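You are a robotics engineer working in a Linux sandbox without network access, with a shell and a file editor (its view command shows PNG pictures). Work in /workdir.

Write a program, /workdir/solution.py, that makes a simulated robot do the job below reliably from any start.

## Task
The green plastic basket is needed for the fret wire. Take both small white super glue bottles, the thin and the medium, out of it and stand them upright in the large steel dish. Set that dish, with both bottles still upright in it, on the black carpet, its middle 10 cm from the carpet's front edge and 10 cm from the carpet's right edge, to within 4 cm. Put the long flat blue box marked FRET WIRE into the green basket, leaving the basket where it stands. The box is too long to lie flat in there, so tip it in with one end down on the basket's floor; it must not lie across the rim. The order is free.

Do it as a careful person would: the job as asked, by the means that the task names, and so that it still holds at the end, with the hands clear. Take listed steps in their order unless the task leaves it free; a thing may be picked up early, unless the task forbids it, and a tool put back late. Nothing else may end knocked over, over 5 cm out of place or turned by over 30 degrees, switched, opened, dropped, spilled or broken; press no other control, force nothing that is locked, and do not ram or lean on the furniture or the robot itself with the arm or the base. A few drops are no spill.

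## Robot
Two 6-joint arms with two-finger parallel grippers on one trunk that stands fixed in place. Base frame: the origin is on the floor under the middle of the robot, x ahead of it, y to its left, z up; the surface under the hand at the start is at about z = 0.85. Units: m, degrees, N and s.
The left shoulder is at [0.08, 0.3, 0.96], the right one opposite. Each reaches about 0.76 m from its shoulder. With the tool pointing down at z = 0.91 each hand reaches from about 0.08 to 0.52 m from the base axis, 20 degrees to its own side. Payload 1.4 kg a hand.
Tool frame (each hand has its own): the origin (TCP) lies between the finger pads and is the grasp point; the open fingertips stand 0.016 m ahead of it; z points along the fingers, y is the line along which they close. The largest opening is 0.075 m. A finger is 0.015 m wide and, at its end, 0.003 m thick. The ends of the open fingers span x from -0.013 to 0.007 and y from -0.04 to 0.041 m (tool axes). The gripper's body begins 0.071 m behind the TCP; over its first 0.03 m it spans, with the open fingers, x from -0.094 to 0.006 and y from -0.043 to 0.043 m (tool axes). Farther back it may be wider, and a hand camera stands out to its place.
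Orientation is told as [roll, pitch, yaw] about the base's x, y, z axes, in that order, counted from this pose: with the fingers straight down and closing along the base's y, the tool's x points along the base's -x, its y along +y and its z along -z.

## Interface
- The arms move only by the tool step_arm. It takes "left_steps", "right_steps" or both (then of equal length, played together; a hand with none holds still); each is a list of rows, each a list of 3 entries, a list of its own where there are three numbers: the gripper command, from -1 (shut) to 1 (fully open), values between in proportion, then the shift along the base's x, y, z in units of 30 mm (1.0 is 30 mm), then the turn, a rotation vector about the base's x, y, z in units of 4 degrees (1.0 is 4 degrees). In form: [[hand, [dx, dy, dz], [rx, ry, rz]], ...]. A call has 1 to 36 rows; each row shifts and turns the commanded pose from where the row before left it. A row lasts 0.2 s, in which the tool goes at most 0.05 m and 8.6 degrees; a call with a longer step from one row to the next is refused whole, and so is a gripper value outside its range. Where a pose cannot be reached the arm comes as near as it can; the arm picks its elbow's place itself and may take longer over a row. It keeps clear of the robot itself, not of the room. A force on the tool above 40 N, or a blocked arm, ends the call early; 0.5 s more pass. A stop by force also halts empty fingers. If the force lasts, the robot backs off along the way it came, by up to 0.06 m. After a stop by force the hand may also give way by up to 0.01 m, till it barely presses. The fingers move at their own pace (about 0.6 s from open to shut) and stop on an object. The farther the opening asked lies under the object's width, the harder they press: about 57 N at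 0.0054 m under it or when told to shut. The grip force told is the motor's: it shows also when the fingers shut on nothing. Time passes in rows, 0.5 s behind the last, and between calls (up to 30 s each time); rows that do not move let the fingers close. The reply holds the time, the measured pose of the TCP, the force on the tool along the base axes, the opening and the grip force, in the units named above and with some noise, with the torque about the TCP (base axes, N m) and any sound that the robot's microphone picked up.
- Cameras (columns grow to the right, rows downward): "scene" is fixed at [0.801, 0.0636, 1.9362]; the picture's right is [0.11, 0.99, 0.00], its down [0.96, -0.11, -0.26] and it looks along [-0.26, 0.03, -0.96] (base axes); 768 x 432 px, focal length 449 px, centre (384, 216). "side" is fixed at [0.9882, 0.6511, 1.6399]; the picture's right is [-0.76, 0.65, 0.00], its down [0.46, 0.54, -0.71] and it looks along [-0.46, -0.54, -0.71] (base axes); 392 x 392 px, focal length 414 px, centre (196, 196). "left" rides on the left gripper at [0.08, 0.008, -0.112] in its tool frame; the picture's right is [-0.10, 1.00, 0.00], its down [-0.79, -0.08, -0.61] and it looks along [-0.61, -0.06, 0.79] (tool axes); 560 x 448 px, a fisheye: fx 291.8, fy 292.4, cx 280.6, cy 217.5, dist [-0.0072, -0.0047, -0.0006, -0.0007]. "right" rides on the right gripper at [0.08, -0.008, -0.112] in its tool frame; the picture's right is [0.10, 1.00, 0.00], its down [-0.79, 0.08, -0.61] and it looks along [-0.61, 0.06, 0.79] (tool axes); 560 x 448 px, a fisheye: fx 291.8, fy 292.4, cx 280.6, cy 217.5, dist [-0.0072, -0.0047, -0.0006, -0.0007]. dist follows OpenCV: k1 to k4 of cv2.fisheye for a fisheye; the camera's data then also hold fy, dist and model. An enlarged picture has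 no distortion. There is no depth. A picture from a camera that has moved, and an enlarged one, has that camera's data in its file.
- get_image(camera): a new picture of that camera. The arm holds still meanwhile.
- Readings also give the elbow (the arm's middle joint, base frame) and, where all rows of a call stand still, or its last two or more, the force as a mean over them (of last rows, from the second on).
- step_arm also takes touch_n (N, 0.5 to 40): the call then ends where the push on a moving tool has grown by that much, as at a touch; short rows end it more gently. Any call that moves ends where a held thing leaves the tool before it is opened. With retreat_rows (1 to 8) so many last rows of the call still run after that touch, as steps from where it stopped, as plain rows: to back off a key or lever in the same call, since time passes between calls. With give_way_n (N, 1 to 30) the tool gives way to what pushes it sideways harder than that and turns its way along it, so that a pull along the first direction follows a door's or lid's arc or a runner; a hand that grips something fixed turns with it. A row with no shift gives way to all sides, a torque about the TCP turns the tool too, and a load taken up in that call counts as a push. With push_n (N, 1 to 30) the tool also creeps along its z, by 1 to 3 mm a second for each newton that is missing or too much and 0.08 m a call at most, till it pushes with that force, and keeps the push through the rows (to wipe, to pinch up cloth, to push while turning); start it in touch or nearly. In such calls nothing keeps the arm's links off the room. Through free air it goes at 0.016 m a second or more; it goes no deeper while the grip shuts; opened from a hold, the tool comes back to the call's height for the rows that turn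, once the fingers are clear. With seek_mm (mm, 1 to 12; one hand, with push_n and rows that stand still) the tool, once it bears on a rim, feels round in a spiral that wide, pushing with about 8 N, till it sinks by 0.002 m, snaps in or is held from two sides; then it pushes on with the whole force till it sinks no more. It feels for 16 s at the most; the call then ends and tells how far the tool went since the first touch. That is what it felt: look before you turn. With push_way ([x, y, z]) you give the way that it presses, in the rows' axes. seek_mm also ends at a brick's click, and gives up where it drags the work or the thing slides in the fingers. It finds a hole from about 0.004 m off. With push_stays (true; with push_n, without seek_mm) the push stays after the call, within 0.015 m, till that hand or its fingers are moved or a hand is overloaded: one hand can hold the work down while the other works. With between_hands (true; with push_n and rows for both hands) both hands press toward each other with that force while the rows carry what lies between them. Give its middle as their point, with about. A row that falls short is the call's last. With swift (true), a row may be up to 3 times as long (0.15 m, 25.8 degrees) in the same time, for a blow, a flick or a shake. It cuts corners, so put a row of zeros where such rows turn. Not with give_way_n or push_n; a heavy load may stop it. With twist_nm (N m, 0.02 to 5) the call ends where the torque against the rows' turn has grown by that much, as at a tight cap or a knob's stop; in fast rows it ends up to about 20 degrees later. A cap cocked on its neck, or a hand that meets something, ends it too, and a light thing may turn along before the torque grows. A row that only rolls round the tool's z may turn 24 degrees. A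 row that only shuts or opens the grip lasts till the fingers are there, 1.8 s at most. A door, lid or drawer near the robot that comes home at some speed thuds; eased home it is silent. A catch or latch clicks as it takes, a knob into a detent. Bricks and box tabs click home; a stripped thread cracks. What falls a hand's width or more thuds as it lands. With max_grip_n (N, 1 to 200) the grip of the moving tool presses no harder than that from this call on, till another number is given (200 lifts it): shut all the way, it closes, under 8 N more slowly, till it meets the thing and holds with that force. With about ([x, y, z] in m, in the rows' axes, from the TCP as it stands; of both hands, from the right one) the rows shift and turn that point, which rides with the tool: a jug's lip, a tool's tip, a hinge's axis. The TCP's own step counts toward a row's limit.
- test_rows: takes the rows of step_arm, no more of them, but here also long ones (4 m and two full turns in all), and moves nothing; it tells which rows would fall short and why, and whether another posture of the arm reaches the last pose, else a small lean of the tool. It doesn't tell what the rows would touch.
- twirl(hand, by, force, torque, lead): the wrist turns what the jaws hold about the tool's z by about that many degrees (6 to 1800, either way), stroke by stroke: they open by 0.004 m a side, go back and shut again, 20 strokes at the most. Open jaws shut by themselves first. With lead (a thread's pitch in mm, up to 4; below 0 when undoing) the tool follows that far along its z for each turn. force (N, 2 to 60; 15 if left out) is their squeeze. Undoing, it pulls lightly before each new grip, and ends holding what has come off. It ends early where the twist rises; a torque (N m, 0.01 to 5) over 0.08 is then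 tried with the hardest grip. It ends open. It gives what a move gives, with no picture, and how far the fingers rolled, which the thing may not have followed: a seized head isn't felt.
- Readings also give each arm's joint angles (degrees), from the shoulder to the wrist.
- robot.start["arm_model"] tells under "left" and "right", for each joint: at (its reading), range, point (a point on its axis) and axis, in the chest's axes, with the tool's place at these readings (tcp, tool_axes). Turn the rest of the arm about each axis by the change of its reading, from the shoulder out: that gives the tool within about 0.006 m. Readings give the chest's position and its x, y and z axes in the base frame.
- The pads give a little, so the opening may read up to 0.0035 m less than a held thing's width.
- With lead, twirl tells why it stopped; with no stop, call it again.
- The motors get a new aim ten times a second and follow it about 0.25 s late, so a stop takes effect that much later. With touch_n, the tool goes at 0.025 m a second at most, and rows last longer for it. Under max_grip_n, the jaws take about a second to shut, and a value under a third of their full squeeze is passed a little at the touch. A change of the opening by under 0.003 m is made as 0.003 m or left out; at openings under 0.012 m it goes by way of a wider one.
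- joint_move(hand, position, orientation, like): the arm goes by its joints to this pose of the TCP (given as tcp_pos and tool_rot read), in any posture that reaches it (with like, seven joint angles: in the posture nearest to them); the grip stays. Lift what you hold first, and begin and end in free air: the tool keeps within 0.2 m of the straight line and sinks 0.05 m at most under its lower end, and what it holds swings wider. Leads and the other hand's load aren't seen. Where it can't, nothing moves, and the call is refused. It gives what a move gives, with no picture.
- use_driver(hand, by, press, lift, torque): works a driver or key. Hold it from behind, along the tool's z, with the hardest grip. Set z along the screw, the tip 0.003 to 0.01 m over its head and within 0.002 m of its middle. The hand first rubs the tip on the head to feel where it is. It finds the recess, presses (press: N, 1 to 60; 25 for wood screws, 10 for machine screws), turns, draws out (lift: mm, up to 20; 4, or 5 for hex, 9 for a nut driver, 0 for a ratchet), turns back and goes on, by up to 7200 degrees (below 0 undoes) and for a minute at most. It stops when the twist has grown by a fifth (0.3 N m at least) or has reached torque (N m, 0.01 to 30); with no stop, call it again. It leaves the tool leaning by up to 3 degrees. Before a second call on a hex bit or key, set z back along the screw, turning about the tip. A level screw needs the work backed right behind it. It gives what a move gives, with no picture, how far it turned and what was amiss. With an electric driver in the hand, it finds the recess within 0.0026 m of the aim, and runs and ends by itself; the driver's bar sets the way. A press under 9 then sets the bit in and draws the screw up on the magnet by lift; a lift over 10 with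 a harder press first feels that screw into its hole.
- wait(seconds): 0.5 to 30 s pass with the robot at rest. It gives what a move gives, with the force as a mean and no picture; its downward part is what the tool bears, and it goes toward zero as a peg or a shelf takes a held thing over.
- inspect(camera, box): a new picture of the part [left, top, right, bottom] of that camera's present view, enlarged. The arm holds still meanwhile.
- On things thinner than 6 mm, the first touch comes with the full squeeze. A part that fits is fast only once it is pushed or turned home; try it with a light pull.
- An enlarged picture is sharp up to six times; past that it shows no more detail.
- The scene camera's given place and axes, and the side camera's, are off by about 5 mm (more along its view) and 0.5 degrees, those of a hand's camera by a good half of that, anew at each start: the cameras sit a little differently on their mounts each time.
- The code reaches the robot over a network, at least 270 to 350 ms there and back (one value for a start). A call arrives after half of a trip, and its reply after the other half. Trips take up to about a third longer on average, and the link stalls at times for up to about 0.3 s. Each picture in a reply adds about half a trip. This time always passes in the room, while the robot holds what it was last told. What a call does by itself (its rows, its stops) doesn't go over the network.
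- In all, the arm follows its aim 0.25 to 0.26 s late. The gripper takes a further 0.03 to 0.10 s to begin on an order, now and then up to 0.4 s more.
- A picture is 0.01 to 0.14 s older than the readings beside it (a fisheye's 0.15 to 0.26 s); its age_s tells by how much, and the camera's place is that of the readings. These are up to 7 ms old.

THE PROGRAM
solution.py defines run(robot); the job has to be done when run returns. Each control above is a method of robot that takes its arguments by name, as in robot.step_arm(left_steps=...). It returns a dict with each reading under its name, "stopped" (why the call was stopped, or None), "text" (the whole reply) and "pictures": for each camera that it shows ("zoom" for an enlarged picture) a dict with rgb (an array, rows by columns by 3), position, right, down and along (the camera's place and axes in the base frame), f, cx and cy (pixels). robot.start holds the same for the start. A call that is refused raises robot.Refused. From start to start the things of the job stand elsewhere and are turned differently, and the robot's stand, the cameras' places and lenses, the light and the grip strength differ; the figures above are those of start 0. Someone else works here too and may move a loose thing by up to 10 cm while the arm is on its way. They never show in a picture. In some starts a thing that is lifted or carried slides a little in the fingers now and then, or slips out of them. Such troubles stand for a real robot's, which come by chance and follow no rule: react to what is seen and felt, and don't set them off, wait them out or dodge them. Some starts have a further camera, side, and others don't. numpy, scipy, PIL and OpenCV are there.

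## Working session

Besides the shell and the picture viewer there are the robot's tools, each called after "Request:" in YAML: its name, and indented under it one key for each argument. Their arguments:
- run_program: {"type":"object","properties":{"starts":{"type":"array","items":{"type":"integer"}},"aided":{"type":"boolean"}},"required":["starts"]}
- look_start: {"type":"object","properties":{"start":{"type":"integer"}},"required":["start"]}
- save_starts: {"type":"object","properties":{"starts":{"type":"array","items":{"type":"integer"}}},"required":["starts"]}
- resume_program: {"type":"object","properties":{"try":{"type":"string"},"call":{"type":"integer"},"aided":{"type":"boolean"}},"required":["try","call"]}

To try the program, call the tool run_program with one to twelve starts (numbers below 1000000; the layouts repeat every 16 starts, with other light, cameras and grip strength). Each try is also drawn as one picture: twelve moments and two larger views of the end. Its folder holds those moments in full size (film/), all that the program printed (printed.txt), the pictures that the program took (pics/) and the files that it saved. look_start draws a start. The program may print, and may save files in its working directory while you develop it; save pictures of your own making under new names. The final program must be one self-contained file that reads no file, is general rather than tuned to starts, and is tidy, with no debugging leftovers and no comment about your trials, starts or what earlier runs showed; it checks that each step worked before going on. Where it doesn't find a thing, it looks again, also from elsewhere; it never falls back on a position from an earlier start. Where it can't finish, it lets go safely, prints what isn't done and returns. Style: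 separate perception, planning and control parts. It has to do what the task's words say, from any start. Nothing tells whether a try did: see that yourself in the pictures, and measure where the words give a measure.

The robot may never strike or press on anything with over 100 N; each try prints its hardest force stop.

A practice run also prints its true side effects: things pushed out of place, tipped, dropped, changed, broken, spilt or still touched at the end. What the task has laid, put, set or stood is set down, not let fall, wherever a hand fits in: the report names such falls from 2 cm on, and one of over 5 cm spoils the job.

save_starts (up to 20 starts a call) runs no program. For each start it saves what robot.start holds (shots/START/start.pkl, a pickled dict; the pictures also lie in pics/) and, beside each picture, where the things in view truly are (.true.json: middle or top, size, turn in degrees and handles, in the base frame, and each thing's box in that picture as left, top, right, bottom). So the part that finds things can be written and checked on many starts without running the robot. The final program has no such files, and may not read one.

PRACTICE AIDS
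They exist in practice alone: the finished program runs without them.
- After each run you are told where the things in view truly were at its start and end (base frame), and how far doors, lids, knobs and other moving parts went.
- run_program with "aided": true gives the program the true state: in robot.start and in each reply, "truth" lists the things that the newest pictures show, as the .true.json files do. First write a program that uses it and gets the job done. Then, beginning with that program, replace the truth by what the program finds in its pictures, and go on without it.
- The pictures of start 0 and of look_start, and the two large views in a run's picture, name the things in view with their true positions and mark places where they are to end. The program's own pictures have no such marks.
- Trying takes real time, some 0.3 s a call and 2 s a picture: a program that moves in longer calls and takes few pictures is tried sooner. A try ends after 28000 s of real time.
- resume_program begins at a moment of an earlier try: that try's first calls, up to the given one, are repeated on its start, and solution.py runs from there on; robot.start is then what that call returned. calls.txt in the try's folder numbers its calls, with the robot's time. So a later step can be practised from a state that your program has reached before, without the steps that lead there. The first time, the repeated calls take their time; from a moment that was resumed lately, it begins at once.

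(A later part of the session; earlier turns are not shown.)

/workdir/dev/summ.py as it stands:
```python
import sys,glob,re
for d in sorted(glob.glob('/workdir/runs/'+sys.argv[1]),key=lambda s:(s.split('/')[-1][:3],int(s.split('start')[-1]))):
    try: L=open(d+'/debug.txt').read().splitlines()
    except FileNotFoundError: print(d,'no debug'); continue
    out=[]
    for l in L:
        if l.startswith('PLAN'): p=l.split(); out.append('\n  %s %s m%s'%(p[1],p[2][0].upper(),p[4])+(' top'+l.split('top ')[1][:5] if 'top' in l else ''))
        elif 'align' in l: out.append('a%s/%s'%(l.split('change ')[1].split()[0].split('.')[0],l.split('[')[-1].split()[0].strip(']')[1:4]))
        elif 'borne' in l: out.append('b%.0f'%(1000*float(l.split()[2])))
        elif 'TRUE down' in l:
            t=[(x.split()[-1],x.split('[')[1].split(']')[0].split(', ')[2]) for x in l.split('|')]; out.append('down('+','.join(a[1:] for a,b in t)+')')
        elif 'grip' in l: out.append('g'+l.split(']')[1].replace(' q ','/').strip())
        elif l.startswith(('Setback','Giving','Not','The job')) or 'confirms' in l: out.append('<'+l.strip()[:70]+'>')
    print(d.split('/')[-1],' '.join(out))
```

Request:
run_program:
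  starts: [40,41,42,43,44,45,46,47,50,51,52,53]
  aided: true

```text
start 40: the program ran to its end; ended at 414 s after 194 calls; force stops 0; side effects: none; picture: runs/009_start40/film.png
truly, at the start (base frame, m): thin super glue bottle middle [0.502, 0.16, 0.883], turned -90.0 degrees; parts dish top [0.55, -0.054, 0.864], turned 153.0 degrees; medium super glue bottle middle [0.502, 0.1, 0.883], turned -90.0 degrees; steel parts dish middle [0.55, -0.054, 0.871], turned 153.0 degrees; black bench carpet top [0.79, 0.3, 0.856], turned -90.0 degrees; fret wire box middle [0.439, 0.499, 0.857], turned -73.0 degrees; used battery box middle [0.502, 0.13, 0.885], turned -90.0 degrees; glue nozzle cap middle [0.502, 0.16, 0.94], turned -90.0 degrees; glue nozzle cap middle [0.502, 0.1, 0.938], turned -90.0 degrees
truly, at the end (base frame, m): thin super glue bottle middle [0.761, 0.196, 0.899], turned 19.0 degrees; parts dish top [0.738, 0.199, 0.87], turned 150.0 degrees; medium super glue bottle middle [0.732, 0.23, 0.899], turned -40.0 degrees; steel parts dish middle [0.738, 0.199, 0.877], turned 150.0 degrees; black bench carpet top [0.79, 0.3, 0.856], turned -90.0 degrees; fret wire box middle [0.524, 0.145, 0.908], turned -90.0 degrees; used battery box middle [0.503, 0.129, 0.885], turned -90.0 degrees
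truly, parts that move: multimeter dial turns from 0 (shut) to 180 (open) degrees: 0 at the start, 0 to 0 on the way, 0 at the end
The job is done.

start 41: the program ran to its end; ended at 317 s after 161 calls; force stops 0; side effects: none; picture: runs/009_start41/film.png
truly, at the start (base frame, m): thin super glue bottle middle [0.452, 0.068, 0.883], turned -90.0 degrees; parts dish top [0.477, -0.186, 0.864], turned 146.0 degrees; medium super glue bottle middle [0.452, 0.008, 0.883], turned -90.0 degrees; steel parts dish middle [0.477, -0.186, 0.871], turned 146.0 degrees; black bench carpet top [0.74, 0.3, 0.856], turned -90.0 degrees; fret wire box middle [0.401, 0.411, 0.857], turned -118.0 degrees; used battery box middle [0.452, 0.038, 0.885], turned -90.0 degrees; glue nozzle cap middle [0.452, 0.068, 0.94], turned -90.0 degrees; glue nozzle cap middle [0.452, 0.008, 0.938], turned -90.0 degrees
truly, at the end (base frame, m): thin super glue bottle middle [0.649, 0.165, 0.899], turned 143.0 degrees; parts dish top [0.671, 0.18, 0.87], turned 156.0 degrees; medium super glue bottle middle [0.696, 0.193, 0.899], turned 171.0 degrees; steel parts dish middle [0.671, 0.18, 0.877], turned 156.0 degrees; black bench carpet top [0.74, 0.3, 0.856], turned -90.0 degrees; fret wire box middle [0.451, 0.027, 0.899], turned 180.0 degrees; used battery box middle [0.452, 0.038, 0.885], turned -90.0 degrees
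truly, parts that move: multimeter dial turns from 0 (shut) to 180 (open) degrees: 0 at the start, 0 to 0 on the way, 0 at the end
The job is done.

start 42: the program ran to its end; ended at 167 s after 70 calls; force stops 1, the hardest at 40 N; side effects: none; picture: runs/009_start42/film.png
truly, at the start (base frame, m): thin super glue bottle middle [0.452, -0.064, 0.883], turned -90.0 degrees; parts dish top [0.492, -0.374, 0.864], turned -20.0 degrees; medium super glue bottle middle [0.452, -0.124, 0.883], turned -90.0 degrees; steel parts dish middle [0.492, -0.374, 0.871], turned -20.0 degrees; black bench carpet top [0.74, 0.3, 0.856], turned -90.0 degrees; fret wire box middle [0.536, 0.145, 0.857], turned 6.0 degrees; used battery box middle [0.452, -0.094, 0.885], turned -90.0 degrees; glue nozzle cap middle [0.452, -0.124, 0.938], turned -90.0 degrees; glue nozzle cap middle [0.452, -0.064, 0.94], turned -90.0 degrees
truly, at the end (base frame, m): thin super glue bottle middle [0.452, -0.064, 0.883], turned -90.0 degrees; parts dish top [0.415, 0.068, 0.864], turned -29.0 degrees; medium super glue bottle middle [0.457, -0.13, 0.883], turned -80.0 degrees; steel parts dish middle [0.415, 0.068, 0.871], turned -29.0 degrees; black bench carpet top [0.74, 0.3, 0.856], turned -90.0 degrees; fret wire box middle [0.536, 0.145, 0.857], turned 6.0 degrees; used battery box middle [0.452, -0.094, 0.885], turned -90.0 degrees; glue nozzle cap middle [0.457, -0.13, 0.938], turned -80.0 degrees; glue nozzle cap middle [0.452, -0.064, 0.94], turned -90.0 degrees
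Setback: the right arm stopped in row 7 (right hand): the force on the tool passed its limit at 40 N (the read
Giving up: the right arm stopped in row 7 (right hand): the held thing left the tool; the commanded pose is no
Not done: both bottles upright in the dish; the dish at its place on the carpet; the box tipped into the baske

start 43: the program ran to its end; ended at 346 s after 155 calls; force stops 0; side effects: none; picture: runs/009_start43/film.png
truly, at the start (base frame, m): thin super glue bottle middle [0.452, 0.101, 0.883], turned -90.0 degrees; parts dish top [0.513, -0.152, 0.864], turned -93.0 degrees; medium super glue bottle middle [0.452, 0.041, 0.883], turned -90.0 degrees; steel parts dish middle [0.513, -0.152, 0.871], turned -93.0 degrees; black bench carpet top [0.74, 0.3, 0.856], turned -90.0 degrees; fret wire box middle [0.489, 0.271, 0.857], turned -162.0 degrees; used battery box middle [0.452, 0.071, 0.885], turned -90.0 degrees; glue nozzle cap middle [0.452, 0.101, 0.94], turned -90.0 degrees; glue nozzle cap middle [0.452, 0.041, 0.938], turned -90.0 degrees
truly, at the end (base frame, m): thin super glue bottle middle [0.658, 0.17, 0.899], turned 162.0 degrees; parts dish top [0.677, 0.178, 0.87], turned -85.0 degrees; medium super glue bottle middle [0.704, 0.195, 0.899], turned -169.0 degrees; steel parts dish middle [0.677, 0.178, 0.877], turned -85.0 degrees; black bench carpet top [0.74, 0.3, 0.856], turned -90.0 degrees; fret wire box middle [0.452, 0.059, 0.899], turned 180.0 degrees; used battery box middle [0.452, 0.071, 0.885], turned -90.0 degrees
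truly, parts that move: multimeter dial turns from 0 (shut) to 180 (open) degrees: 0 at the start, 0 to 0 on the way, 0 at the end
The job is done.

start 44: the program ran to its end; ended at 415 s after 201 calls; force stops 0; side effects: battery box was pushed out of place; picture: runs/009_start44/film.png
truly, at the start (base frame, m): thin super glue bottle middle [0.502, -0.021, 0.883], turned -90.0 degrees; parts dish top [0.532, -0.298, 0.864], turned -40.0 degrees; medium super glue bottle middle [0.502, -0.081, 0.883], turned -90.0 degrees; steel parts dish middle [0.532, -0.298, 0.871], turned -40.0 degrees; black bench carpet top [0.79, 0.3, 0.856], turned -90.0 degrees; fret wire box middle [0.475, 0.324, 0.857], turned 171.0 degrees; used battery box middle [0.502, -0.051, 0.885], turned -90.0 degrees; glue nozzle cap middle [0.502, -0.081, 0.938], turned -90.0 degrees; glue nozzle cap middle [0.502, -0.021, 0.94], turned -90.0 degrees
truly, at the end (base frame, m): thin super glue bottle middle [0.725, 0.211, 0.899], turned 168.0 degrees; parts dish top [0.729, 0.177, 0.87], turned -44.0 degrees; medium super glue bottle middle [0.74, 0.154, 0.899], turned -135.0 degrees; steel parts dish middle [0.729, 0.177, 0.877], turned -44.0 degrees; black bench carpet top [0.79, 0.3, 0.856], turned -90.0 degrees; fret wire box middle [0.502, -0.014, 0.894], turned 1.0 degrees; used battery box middle [0.508, -0.141, 0.885], turned -89.0 degrees
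truly, parts that move: multimeter dial turns from 0 (shut) to 180 (open) degrees: 0 at the start, 0 to 0 on the way, 0 at the end
Not done: the box tipped into the basket.

start 45: the program ran to its end; ended at 759 s after 322 calls; force stops 0; side effects: glue tipped; picture: runs/009_start45/film.png
truly, at the start (base frame, m): thin super glue bottle middle [0.502, 0.064, 0.883], turned -90.0 degrees; parts dish top [0.526, -0.225, 0.864], turned -166.0 degrees; medium super glue bottle middle [0.502, 0.004, 0.883], turned -90.0 degrees; steel parts dish middle [0.526, -0.225, 0.871], turned -166.0 degrees; black bench carpet top [0.79, 0.15, 0.856], turned -90.0 degrees; fret wire box middle [0.553, 0.217, 0.857], turned -140.0 degrees; used battery box middle [0.502, 0.034, 0.885], turned -90.0 degrees; glue nozzle cap middle [0.502, 0.064, 0.94], turned -90.0 degrees; glue nozzle cap middle [0.502, 0.004, 0.938], turned -90.0 degrees
truly, at the end (base frame, m): thin super glue bottle middle [0.605, -0.169, 0.878], turned 101.0 degrees; parts dish top [0.624, -0.147, 0.864], turned -158.0 degrees; medium super glue bottle middle [0.646, -0.133, 0.893], turned 125.0 degrees; steel parts dish middle [0.624, -0.147, 0.871], turned -158.0 degrees; black bench carpet top [0.79, 0.15, 0.856], turned -90.0 degrees; fret wire box middle [0.502, 0.023, 0.899], turned 180.0 degrees; used battery box middle [0.502, 0.034, 0.885], turned -90.0 degrees
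Setback: the right arm stopped in row 6 (right hand): the held thing left the tool; the commanded pose is now 
Not done: both bottles upright in the dish; the dish at its place on the carpet.

start 46: the program did not end by itself; ended at 313 s after 132 calls; force stops 0; side effects: none; picture: runs/009_start46/film.png
truly, at the start (base frame, m): thin super glue bottle middle [0.502, -0.077, 0.883], turned -90.0 degrees; parts dish top [0.536, -0.38, 0.864], turned 81.0 degrees; medium super glue bottle middle [0.502, -0.137, 0.883], turned -90.0 degrees; steel parts dish middle [0.536, -0.38, 0.871], turned 81.0 degrees; black bench carpet top [0.79, 0.3, 0.856], turned -90.0 degrees; fret wire box middle [0.453, 0.235, 0.857], turned 128.0 degrees; used battery box middle [0.502, -0.107, 0.885], turned -90.0 degrees; glue nozzle cap middle [0.502, -0.137, 0.938], turned -90.0 degrees; glue nozzle cap middle [0.502, -0.077, 0.94], turned -90.0 degrees
truly, at the end (base frame, m): thin super glue bottle middle [0.442, 0.089, 0.893], turned -133.0 degrees; parts dish top [0.453, 0.061, 0.864], turned 75.0 degrees; medium super glue bottle middle [0.459, 0.03, 0.893], turned -121.0 degrees; steel parts dish middle [0.453, 0.061, 0.871], turned 75.0 degrees; black bench carpet top [0.79, 0.3, 0.856], turned -90.0 degrees; fret wire box middle [0.453, 0.235, 0.857], turned 128.0 degrees; used battery box middle [0.502, -0.107, 0.885], turned -90.0 degrees
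Setback: the right arm stopped in row 11 (right hand): the held thing left the tool; the commanded pose is now

start 47: the program ran to its end; ended at 1594 s after 694 calls; force stops 0; side effects: none; picture: runs/009_start47/film.png
truly, at the start (base frame, m): thin super glue bottle middle [0.502, -0.007, 0.883], turned -90.0 degrees; parts dish top [0.57, -0.24, 0.864], turned 162.0 degrees; medium super glue bottle middle [0.502, -0.067, 0.883], turned -90.0 degrees; steel parts dish middle [0.57, -0.24, 0.871], turned 162.0 degrees; black bench carpet top [0.79, 0.3, 0.856], turned -90.0 degrees; fret wire box middle [0.448, 0.27, 0.857], turned -122.0 degrees; used battery box middle [0.502, -0.037, 0.885], turned -90.0 degrees; glue nozzle cap middle [0.502, -0.067, 0.938], turned -90.0 degrees; glue nozzle cap middle [0.502, -0.007, 0.94], turned -90.0 degrees
truly, at the end (base frame, m): thin super glue bottle middle [0.492, 0.002, 0.883], turned -95.0 degrees; parts dish top [0.613, -0.138, 0.864], turned 157.0 degrees; medium super glue bottle middle [0.493, -0.062, 0.883], turned -94.0 degrees; steel parts dish middle [0.613, -0.138, 0.871], turned 157.0 degrees; black bench carpet top [0.79, 0.3, 0.856], turned -90.0 degrees; fret wire box middle [0.448, 0.27, 0.857], turned -122.0 degrees; used battery box middle [0.488, -0.027, 0.885], turned -96.0 degrees
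Setback: the right arm cannot reach the pose.
Setback: the right arm cannot reach the pose.
Setback: the right arm cannot reach the pose.
Setback: the right arm cannot reach the pose.
Setback: the right arm cannot reach the pose.
Setback: the right arm cannot reach the pose.
Setback: the right arm cannot reach the pose.
Setback: the right arm cannot reach the pose.
Setback: the right arm cannot reach the pose.
Setback: the right arm cannot reach the pose.
Setback: the right arm cannot reach the pose.
Setback: the right arm cannot reach the pose.
Setback: the right arm cannot reach the pose.
Setback: the right arm cannot reach the pose.
Setback: the right arm cannot reach the pose.
Setback: the right arm stopped in row 12 (right hand): the held thing left the tool; the commanded pose is now
Setback: the right arm stopped in row 20 (right hand): the held thing left the tool; the commanded pose is now
Setback: the right arm cannot reach the pose.
Not done: both bottles upright in the dish; the dish at its place on the carpet; the box tipped into the baske

start 50: the program did not end by itself; ended at 120 s after 52 calls; force stops 0; side effects: none; picture: runs/009_start50/film.png
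truly, at the start (base frame, m): thin super glue bottle middle [0.502, 0.019, 0.883], turned -90.0 degrees; parts dish top [0.521, -0.212, 0.864], turned 84.0 degrees; medium super glue bottle middle [0.502, -0.041, 0.883], turned -90.0 degrees; steel parts dish middle [0.521, -0.212, 0.871], turned 84.0 degrees; black bench carpet top [0.79, 0.25, 0.856], turned -90.0 degrees; fret wire box middle [0.428, 0.27, 0.857], turned 156.0 degrees; used battery box middle [0.502, -0.011, 0.885], turned -90.0 degrees; glue nozzle cap middle [0.502, -0.041, 0.938], turned -90.0 degrees; glue nozzle cap middle [0.502, 0.019, 0.94], turned -90.0 degrees
truly, at the end (base frame, m): thin super glue bottle middle [0.502, 0.019, 0.883], turned -90.0 degrees; parts dish top [0.546, 0.172, 0.864], turned 90.0 degrees; medium super glue bottle middle [0.502, -0.041, 0.883], turned -90.0 degrees; steel parts dish middle [0.546, 0.172, 0.871], turned 90.0 degrees; black bench carpet top [0.79, 0.25, 0.856], turned -90.0 degrees; fret wire box middle [0.428, 0.27, 0.857], turned 156.0 degrees; used battery box middle [0.502, -0.011, 0.885], turned -90.0 degrees

start 51: the program ran to its end; ended at 409 s after 194 calls; force stops 0; side effects: none; picture: runs/009_start51/film.png
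truly, at the start (base frame, m): thin super glue bottle middle [0.452, 0.127, 0.883], turned -90.0 degrees; parts dish top [0.492, -0.186, 0.864], turned 12.0 degrees; medium super glue bottle middle [0.452, 0.067, 0.883], turned -90.0 degrees; steel parts dish middle [0.492, -0.186, 0.871], turned 12.0 degrees; black bench carpet top [0.74, 0.25, 0.856], turned -90.0 degrees; fret wire box middle [0.472, 0.317, 0.857], turned -165.0 degrees; used battery box middle [0.452, 0.097, 0.885], turned -90.0 degrees; glue nozzle cap middle [0.452, 0.127, 0.94], turned -90.0 degrees; glue nozzle cap middle [0.452, 0.067, 0.938], turned -90.0 degrees
truly, at the end (base frame, m): thin super glue bottle middle [0.684, 0.165, 0.899], turned -64.0 degrees; parts dish top [0.686, 0.138, 0.87], turned 6.0 degrees; medium super glue bottle middle [0.684, 0.11, 0.899], turned -6.0 degrees; steel parts dish middle [0.686, 0.138, 0.877], turned 6.0 degrees; black bench carpet top [0.74, 0.25, 0.856], turned -90.0 degrees; fret wire box middle [0.452, 0.086, 0.899], turned 180.0 degrees; used battery box middle [0.452, 0.097, 0.885], turned -90.0 degrees
truly, parts that move: multimeter dial turns from 0 (shut) to 180 (open) degrees: 0 at the start, 0 to 0 on the way, 0 at the end
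The job is done.

start 52: the program ran to its end; ended at 664 s after 295 calls; force stops 0; side effects: none; picture: runs/009_start52/film.png
truly, at the start (base frame, m): thin super glue bottle middle [0.452, 0.117, 0.883], turned -90.0 degrees; parts dish top [0.488, -0.188, 0.864], turned -38.0 degrees; medium super glue bottle middle [0.452, 0.057, 0.883], turned -90.0 degrees; steel parts dish middle [0.488, -0.188, 0.871], turned -38.0 degrees; black bench carpet top [0.74, 0.35, 0.856], turned -90.0 degrees; fret wire box middle [0.459, 0.398, 0.857], turned 169.0 degrees; used battery box middle [0.452, 0.087, 0.885], turned -90.0 degrees; glue nozzle cap middle [0.452, 0.117, 0.94], turned -90.0 degrees; glue nozzle cap middle [0.452, 0.057, 0.938], turned -90.0 degrees
truly, at the end (base frame, m): thin super glue bottle middle [0.698, 0.263, 0.899], turned -129.0 degrees; parts dish top [0.676, 0.229, 0.87], turned -41.0 degrees; medium super glue bottle middle [0.643, 0.195, 0.899], turned -47.0 degrees; steel parts dish middle [0.676, 0.229, 0.877], turned -41.0 degrees; black bench carpet top [0.74, 0.35, 0.856], turned -90.0 degrees; fret wire box middle [0.458, 0.051, 0.899], turned 176.0 degrees; used battery box middle [0.455, 0.062, 0.885], turned -94.0 degrees
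truly, parts that move: multimeter dial turns from 0 (shut) to 180 (open) degrees: 0 at the start, 0 to 0 on the way, 0 at the end
Setback: the left arm stopped in row 6 (left hand): the held thing left the tool; the commanded pose is now th
Setback: the left arm stopped in row 26 (left hand): the held thing left the tool; the commanded pose is now t
The job is done.

start 53: the program did not end by itself; ended at 327 s after 174 calls; force stops 0; side effects: none; picture: runs/009_start53/film.png
truly, at the start (base frame, m): thin super glue bottle middle [0.452, 0.186, 0.883], turned -90.0 degrees; parts dish top [0.468, -0.002, 0.864], turned 175.0 degrees; medium super glue bottle middle [0.452, 0.126, 0.883], turned -90.0 degrees; steel parts dish middle [0.468, -0.002, 0.871], turned 175.0 degrees; black bench carpet top [0.74, 0.35, 0.856], turned -90.0 degrees; fret wire box middle [0.35, 0.52, 0.857], turned -172.0 degrees; used battery box middle [0.452, 0.156, 0.885], turned -90.0 degrees; glue nozzle cap middle [0.452, 0.186, 0.94], turned -90.0 degrees; glue nozzle cap middle [0.452, 0.126, 0.938], turned -90.0 degrees
truly, at the end (base frame, m): thin super glue bottle middle [0.683, 0.248, 0.899], turned -103.0 degrees; parts dish top [0.68, 0.222, 0.87], turned 165.0 degrees; medium super glue bottle middle [0.673, 0.19, 0.899], turned -12.0 degrees; steel parts dish middle [0.68, 0.222, 0.877], turned 165.0 degrees; black bench carpet top [0.74, 0.35, 0.856], turned -90.0 degrees; fret wire box middle [0.453, 0.146, 0.899], turned 0.0 degrees; used battery box middle [0.452, 0.157, 0.885], turned -90.0 degrees
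truly, parts that move: multimeter dial turns from 0 (shut) to 180 (open) degrees: 0 at the start, 0 to 0 on the way, 0 at the end
Setback: the left arm stopped in row 4 (left hand): the held thing left the tool; the commanded pose is now th
```

```bash
cd /workdir && wc -l parts/*.py 2>/dev/null || ls; ls; ls dev; python3 dev/summ.py '009*' 2>&1 | head -150
```

```text
__pycache__
dev
pics
runs
shots
solution.py
start0
tools_list.py
__pycache__
dev
pics
runs
shots
solution.py
start0
tools_list.py
aided_task.py
ak.py
base.py
build.sh
build_aided.sh
cam.py
kin.py
lab.py
m16.py
p1.py
p2.py
p3.py
p4.py
p5.py
p6.py
parts
q1.py
q2.py
q3.py
q4.py
q5.py
q6.py
summ.py
t1.py
t2.py
t3.py
t4.py
t5.py
t6.py
t7.py
t8.py
v1.py
v2.py
v3.py
v4.py
v5.py
v6.py
wrap.py
009_start40 
  dish L m-4.57 top0.897 a29/.97 a5/.94 b-18 down(0,0,11,0,0) 
  bottle L m-1.77 a17/.96 a3/.93 a16/.96 b-2 down(1,0,0,0,0) 
  bottle L m-0.33 a17/.93 a3/.92 a19/.87 b2 down(0,1,0,0,0) 
  dish L m-1.42 top0.878 a4/.83 a1/.8 b3 down(4,4,4,0,0) 
  box L m-0.78 a13/.96 a1/.97 b-2 g1.3/0.76 a20/.82 <confirms scene q 0.39 [-0.365 -0.003]> <confirms side q 0.80 [-15.174 -18.508]> b15 down(0,0,0,43,0) <The job is done.>
009_start41 
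  bottle R m-0.79 a17/.96 a1/.94 a9/.98 b-2 down(0,0,0,0,0) 
  bottle R m-0.14 a10/.89 a1/.79 a10/.86 b-1 down(1,0,0,0,0) 
  dish L m-1.41 top0.878 a18/.82 a1/.78 b-4 down(4,4,4,0,0) 
  box L m-0.32 a19/.96 a2/.96 b-9 g0.0/0.96 a4/.95 b-5 down(0,0,0,31,0) <The job is done.>
009_start42 
  dish R m-3.18 top0.912 a6/.95 a2/.94 b5 down(0,0,1,0,0) 
  bottle R m-0.79 a12/.93 a3/.86 <Setback: the right arm stopped in row 7 (right hand): the force on the> <Giving up: the right arm stopped in row 7 (right hand): the held thing> <Not done: both bottles upright in the dish; the dish at its place on t>
009_start43 
  bottle R m-0.78 a29/.95 a4/.89 a14/.95 b-0 down(0,1,0,0,0) 
  bottle R m-0.26 a16/.91 a1/.74 a18/.86 b-0 down(1,0,0,0,0) 
  dish L m-1.23 top0.878 a13/.88 a1/.75 b-8 down(2,2,2,0,0) 
  box L m-0.61 a7/.97 a2/.96 b0 g-0.6/0.95 a1/.83 b-5 down(0,0,0,32,0) <The job is done.>
009_start44 
  dish R m-5.52 top0.957 a9/.93 a2/.94 b2 down(0,0,2,0,0) 
  bottle R m-1.99 a6/.97 a2/.92 a2/.96 b-2 down(0,0,0,0,0) 
  bottle R m-0.46 a2/.94 a2/.65 a5/.82 b0 down(1,0,0,0,0) 
  dish L m-1.32 top0.878 a13/.83 a1/.81 b-2 down(2,2,2,0,0) 
  box L m-0.72 a24/.83 a3/.95 b3 g0.7/0.95 a15/.69 b-4 down(0,0,0,36,0) <Not done: the box tipped into the basket.>
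009_start45 
  bottle R m-2.00 a28/.95 a6/.94 a18/.97 b2 down(0,1,0,0,0) 
  bottle R m-0.76 a20/.9 a1/.69 a19/.86 b1 down(0,0,0,0,0) 
  dish R m-4.61 top0.878 a8/.78 a1/.7 <Setback: the right arm stopped in row 6 (right hand): the held thing l> 
  bottle R m-11.49 a8/.76 a2/.76 b-5 down(79,92,0,0,0) 
  bottle R m-4.13 a13/.91 a5/.95 a15/.88 b9 down(79,1,0,0,0) 
  dish R m-4.74 top0.872 a6/.9 a2/.84 b-3 down(76,3,3,0,0) 
  dish R m-4.73 top0.872 a1/.86 a1/.82 b-1 down(77,3,3,0,0) 
  dish R m-4.73 top0.872 a11/.87 a2/.85 b-3 down(77,5,5,0,0) 
  box L m-0.67 a12/.96 a2/.93 b-3 g0.1/0.94 a5/.82 b-4 down(90,0,0,33,0) <Not done: both bottles upright in the dish; the dish at its place on t>
009_start46 
  dish R m-6.04 top0.957 a16/.87 a3/.89 <Setback: the right arm stopped in row 11 (right hand): the held thing > 
  dish R m-6.02 top0.957 a4/.93 a2/.93 b0 down(0,0,3,0,0) 
  bottle R m-1.96 a14/.87 a2/.74 a8/.92 b-3 down(0,7,0,0,0) 
  bottle R m-0.36 a6/.95 a2/.8 a3/.85 b-0 down(0,0,0,0,0)
009_start47 
  dish R m-5.50 top0.957 a10/.92 a2/.98 b-4 down(0,0,4,0,0) <Setback: the right arm cannot reach the pose.> 
  dish R m-5.51 top0.957 a1/.93 a2/.96 b-3 down(0,0,3,0,0) <Setback: the right arm cannot reach the pose.> 
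  dish R m-5.48 top0.957 a2/.95 a1/.97 b4 down(0,0,3,0,0) <Setback: the right arm cannot reach the pose.> 
  dish R m-5.50 top0.957 a3/.94 a1/.95 b-2 down(0,0,2,0,0) <Setback: the right arm cannot reach the pose.> 
  dish R m-5.62 top0.957 a5/.95 a1/.95 b-4 down(0,0,3,0,0) <Setback: the right arm cannot reach the pose.> 
  dish R m-5.50 top0.957 a4/.95 a1/.97 b-4 down(0,0,3,0,0) <Setback: the right arm cannot reach the pose.> 
  dish R m-5.50 top0.957 a4/.96 a1/.96 b-2 down(0,0,3,0,0) <Setback: the right arm cannot reach the pose.> 
  dish R m-5.51 top0.957 a4/.97 a2/.97 b-3 down(0,0,2,0,0) <Setback: the right arm cannot reach the pose.> 
  dish R m-5.38 top0.957 a4/.96 a1/.96 b-4 down(0,0,3,0,0) <Setback: the right arm cannot reach the pose.> 
  dish R m-5.39 top0.957 a4/.96 a1/.95 b-1 down(0,0,2,0,0) <Setback: the right arm cannot reach the pose.> 
  dish R m-5.37 top0.957 a4/.95 a2/.96 b-4 down(0,0,2,0,0) <Setback: the right arm cannot reach the pose.> 
  dish R m-5.51 top0.957 a5/.96 a3/.96 b-1 down(0,0,2,0,0) <Setback: the right arm cannot reach the pose.> 
  dish R m-5.50 top0.957 a5/.97 a2/.98 b3 down(0,0,2,0,0) <Setback: the right arm cannot reach the pose.> 
  dish R m-5.49 top0.957 a8/.96 a4/.98 b-4 down(0,0,4,0,0) <Setback: the right arm cannot reach the pose.> 
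  dish R m-5.61 top0.957 a8/.97 a6/.96 b-5 down(0,0,4,0,0) <Setback: the right arm cannot reach the pose.> 
  dish R m-5.44 top0.957 a7/.95 a4/.97 <Setback: the right arm stopped in row 12 (right hand): the held thing > 
  dish R m-5.36 top0.957 a9/.92 a4/.82 <Setback: the right arm stopped in row 20 (right hand): the held thing > 
  dish R m-6.38 top0.957 a11/.9 a6/.72 b-3 down(0,0,2,0,0) <Setback: the right arm cannot reach the pose.> <Not done: both bottles upright in the dish; the dish at its place on t>
009_start50 
  dish R m-5.86 top0.957 a10/.95 a2/.89 b4 down(0,0,7,0,0)
009_start51 
  dish R m-2.04 top0.872 a7/.93 a1/.96 b-9 down(0,0,5,0,0) 
  bottle L m-0.56 a7/.92 a1/.78 a2/.97 b-3 down(0,0,0,0,0) 
  bottle L m-0.49 a3/.95 a1/.67 a5/.82 b-4 down(0,1,0,0,0) 
  dish L m-1.04 top0.878 a4/.85 a0/.87 b-5 down(3,3,3,0,0) 
  box L m-0.71 a10/.95 a1/.96 b-2 g0.2/0.95 a1/.64 b-3 down(0,0,0,32,0) <The job is done.>
009_start52 
  dish R m-2.23 top0.872 a5/.96 a0/.95 b-6 down(0,0,4,0,0) 
  bottle L m-0.76 a10/.88 a1/.81 a4/.98 b6 down(0,0,0,0,0) 
  bottle L m-1.18 a5/.93 a3/.71 a8/.83 b-3 down(0,1,0,0,0) 
  dish L m-1.20 top0.878 a4/.88 a1/.86 b-1 down(72,45,3,0,0) 
  bottle L m-24.48 a8/.68 a3/.6 b5 down(83,77,0,0,0) 
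  bottle L m-14.74 a17/.92 a5/.91 a18/.83 b8 down(2,77,0,0,0) 
  bottle L m-11.84 a6/.71 a2/.72 <Setback: the left arm stopped in row 6 (left hand): the held thing lef> 
  box L m-0.54 a13/.96 a3/.92 b2 <Setback: the left arm stopped in row 26 (left hand): the held thing le> 
  box L m-3.87 a17/.93 a5/.91 g1.4/0.85 a12/.83 b-6 down(0,0,0,31,0) <The job is done.>
009_start53 
  bottle L m-0.78 a6/.78 a2/.78 a3/.92 b1 down(3,0,0,0,0) 
  bottle L m-0.19 a4/.94 a4/.63 a7/.79 b-3 down(0,1,0,0,0) 
  dish L m-0.86 top0.878 a7/.82 a1/.83 b-3 down(1,1,1,0,0) 
  box L m-0.45 a20/.96 a6/.96 b1 <Setback: the left arm stopped in row 4 (left hand): the held thing lef> 
  box L m-0.45 a3/.92 a1/.94 b2 g-1.4/0.93 a8/.86 b-5 down(0,0,0,30,0)
```

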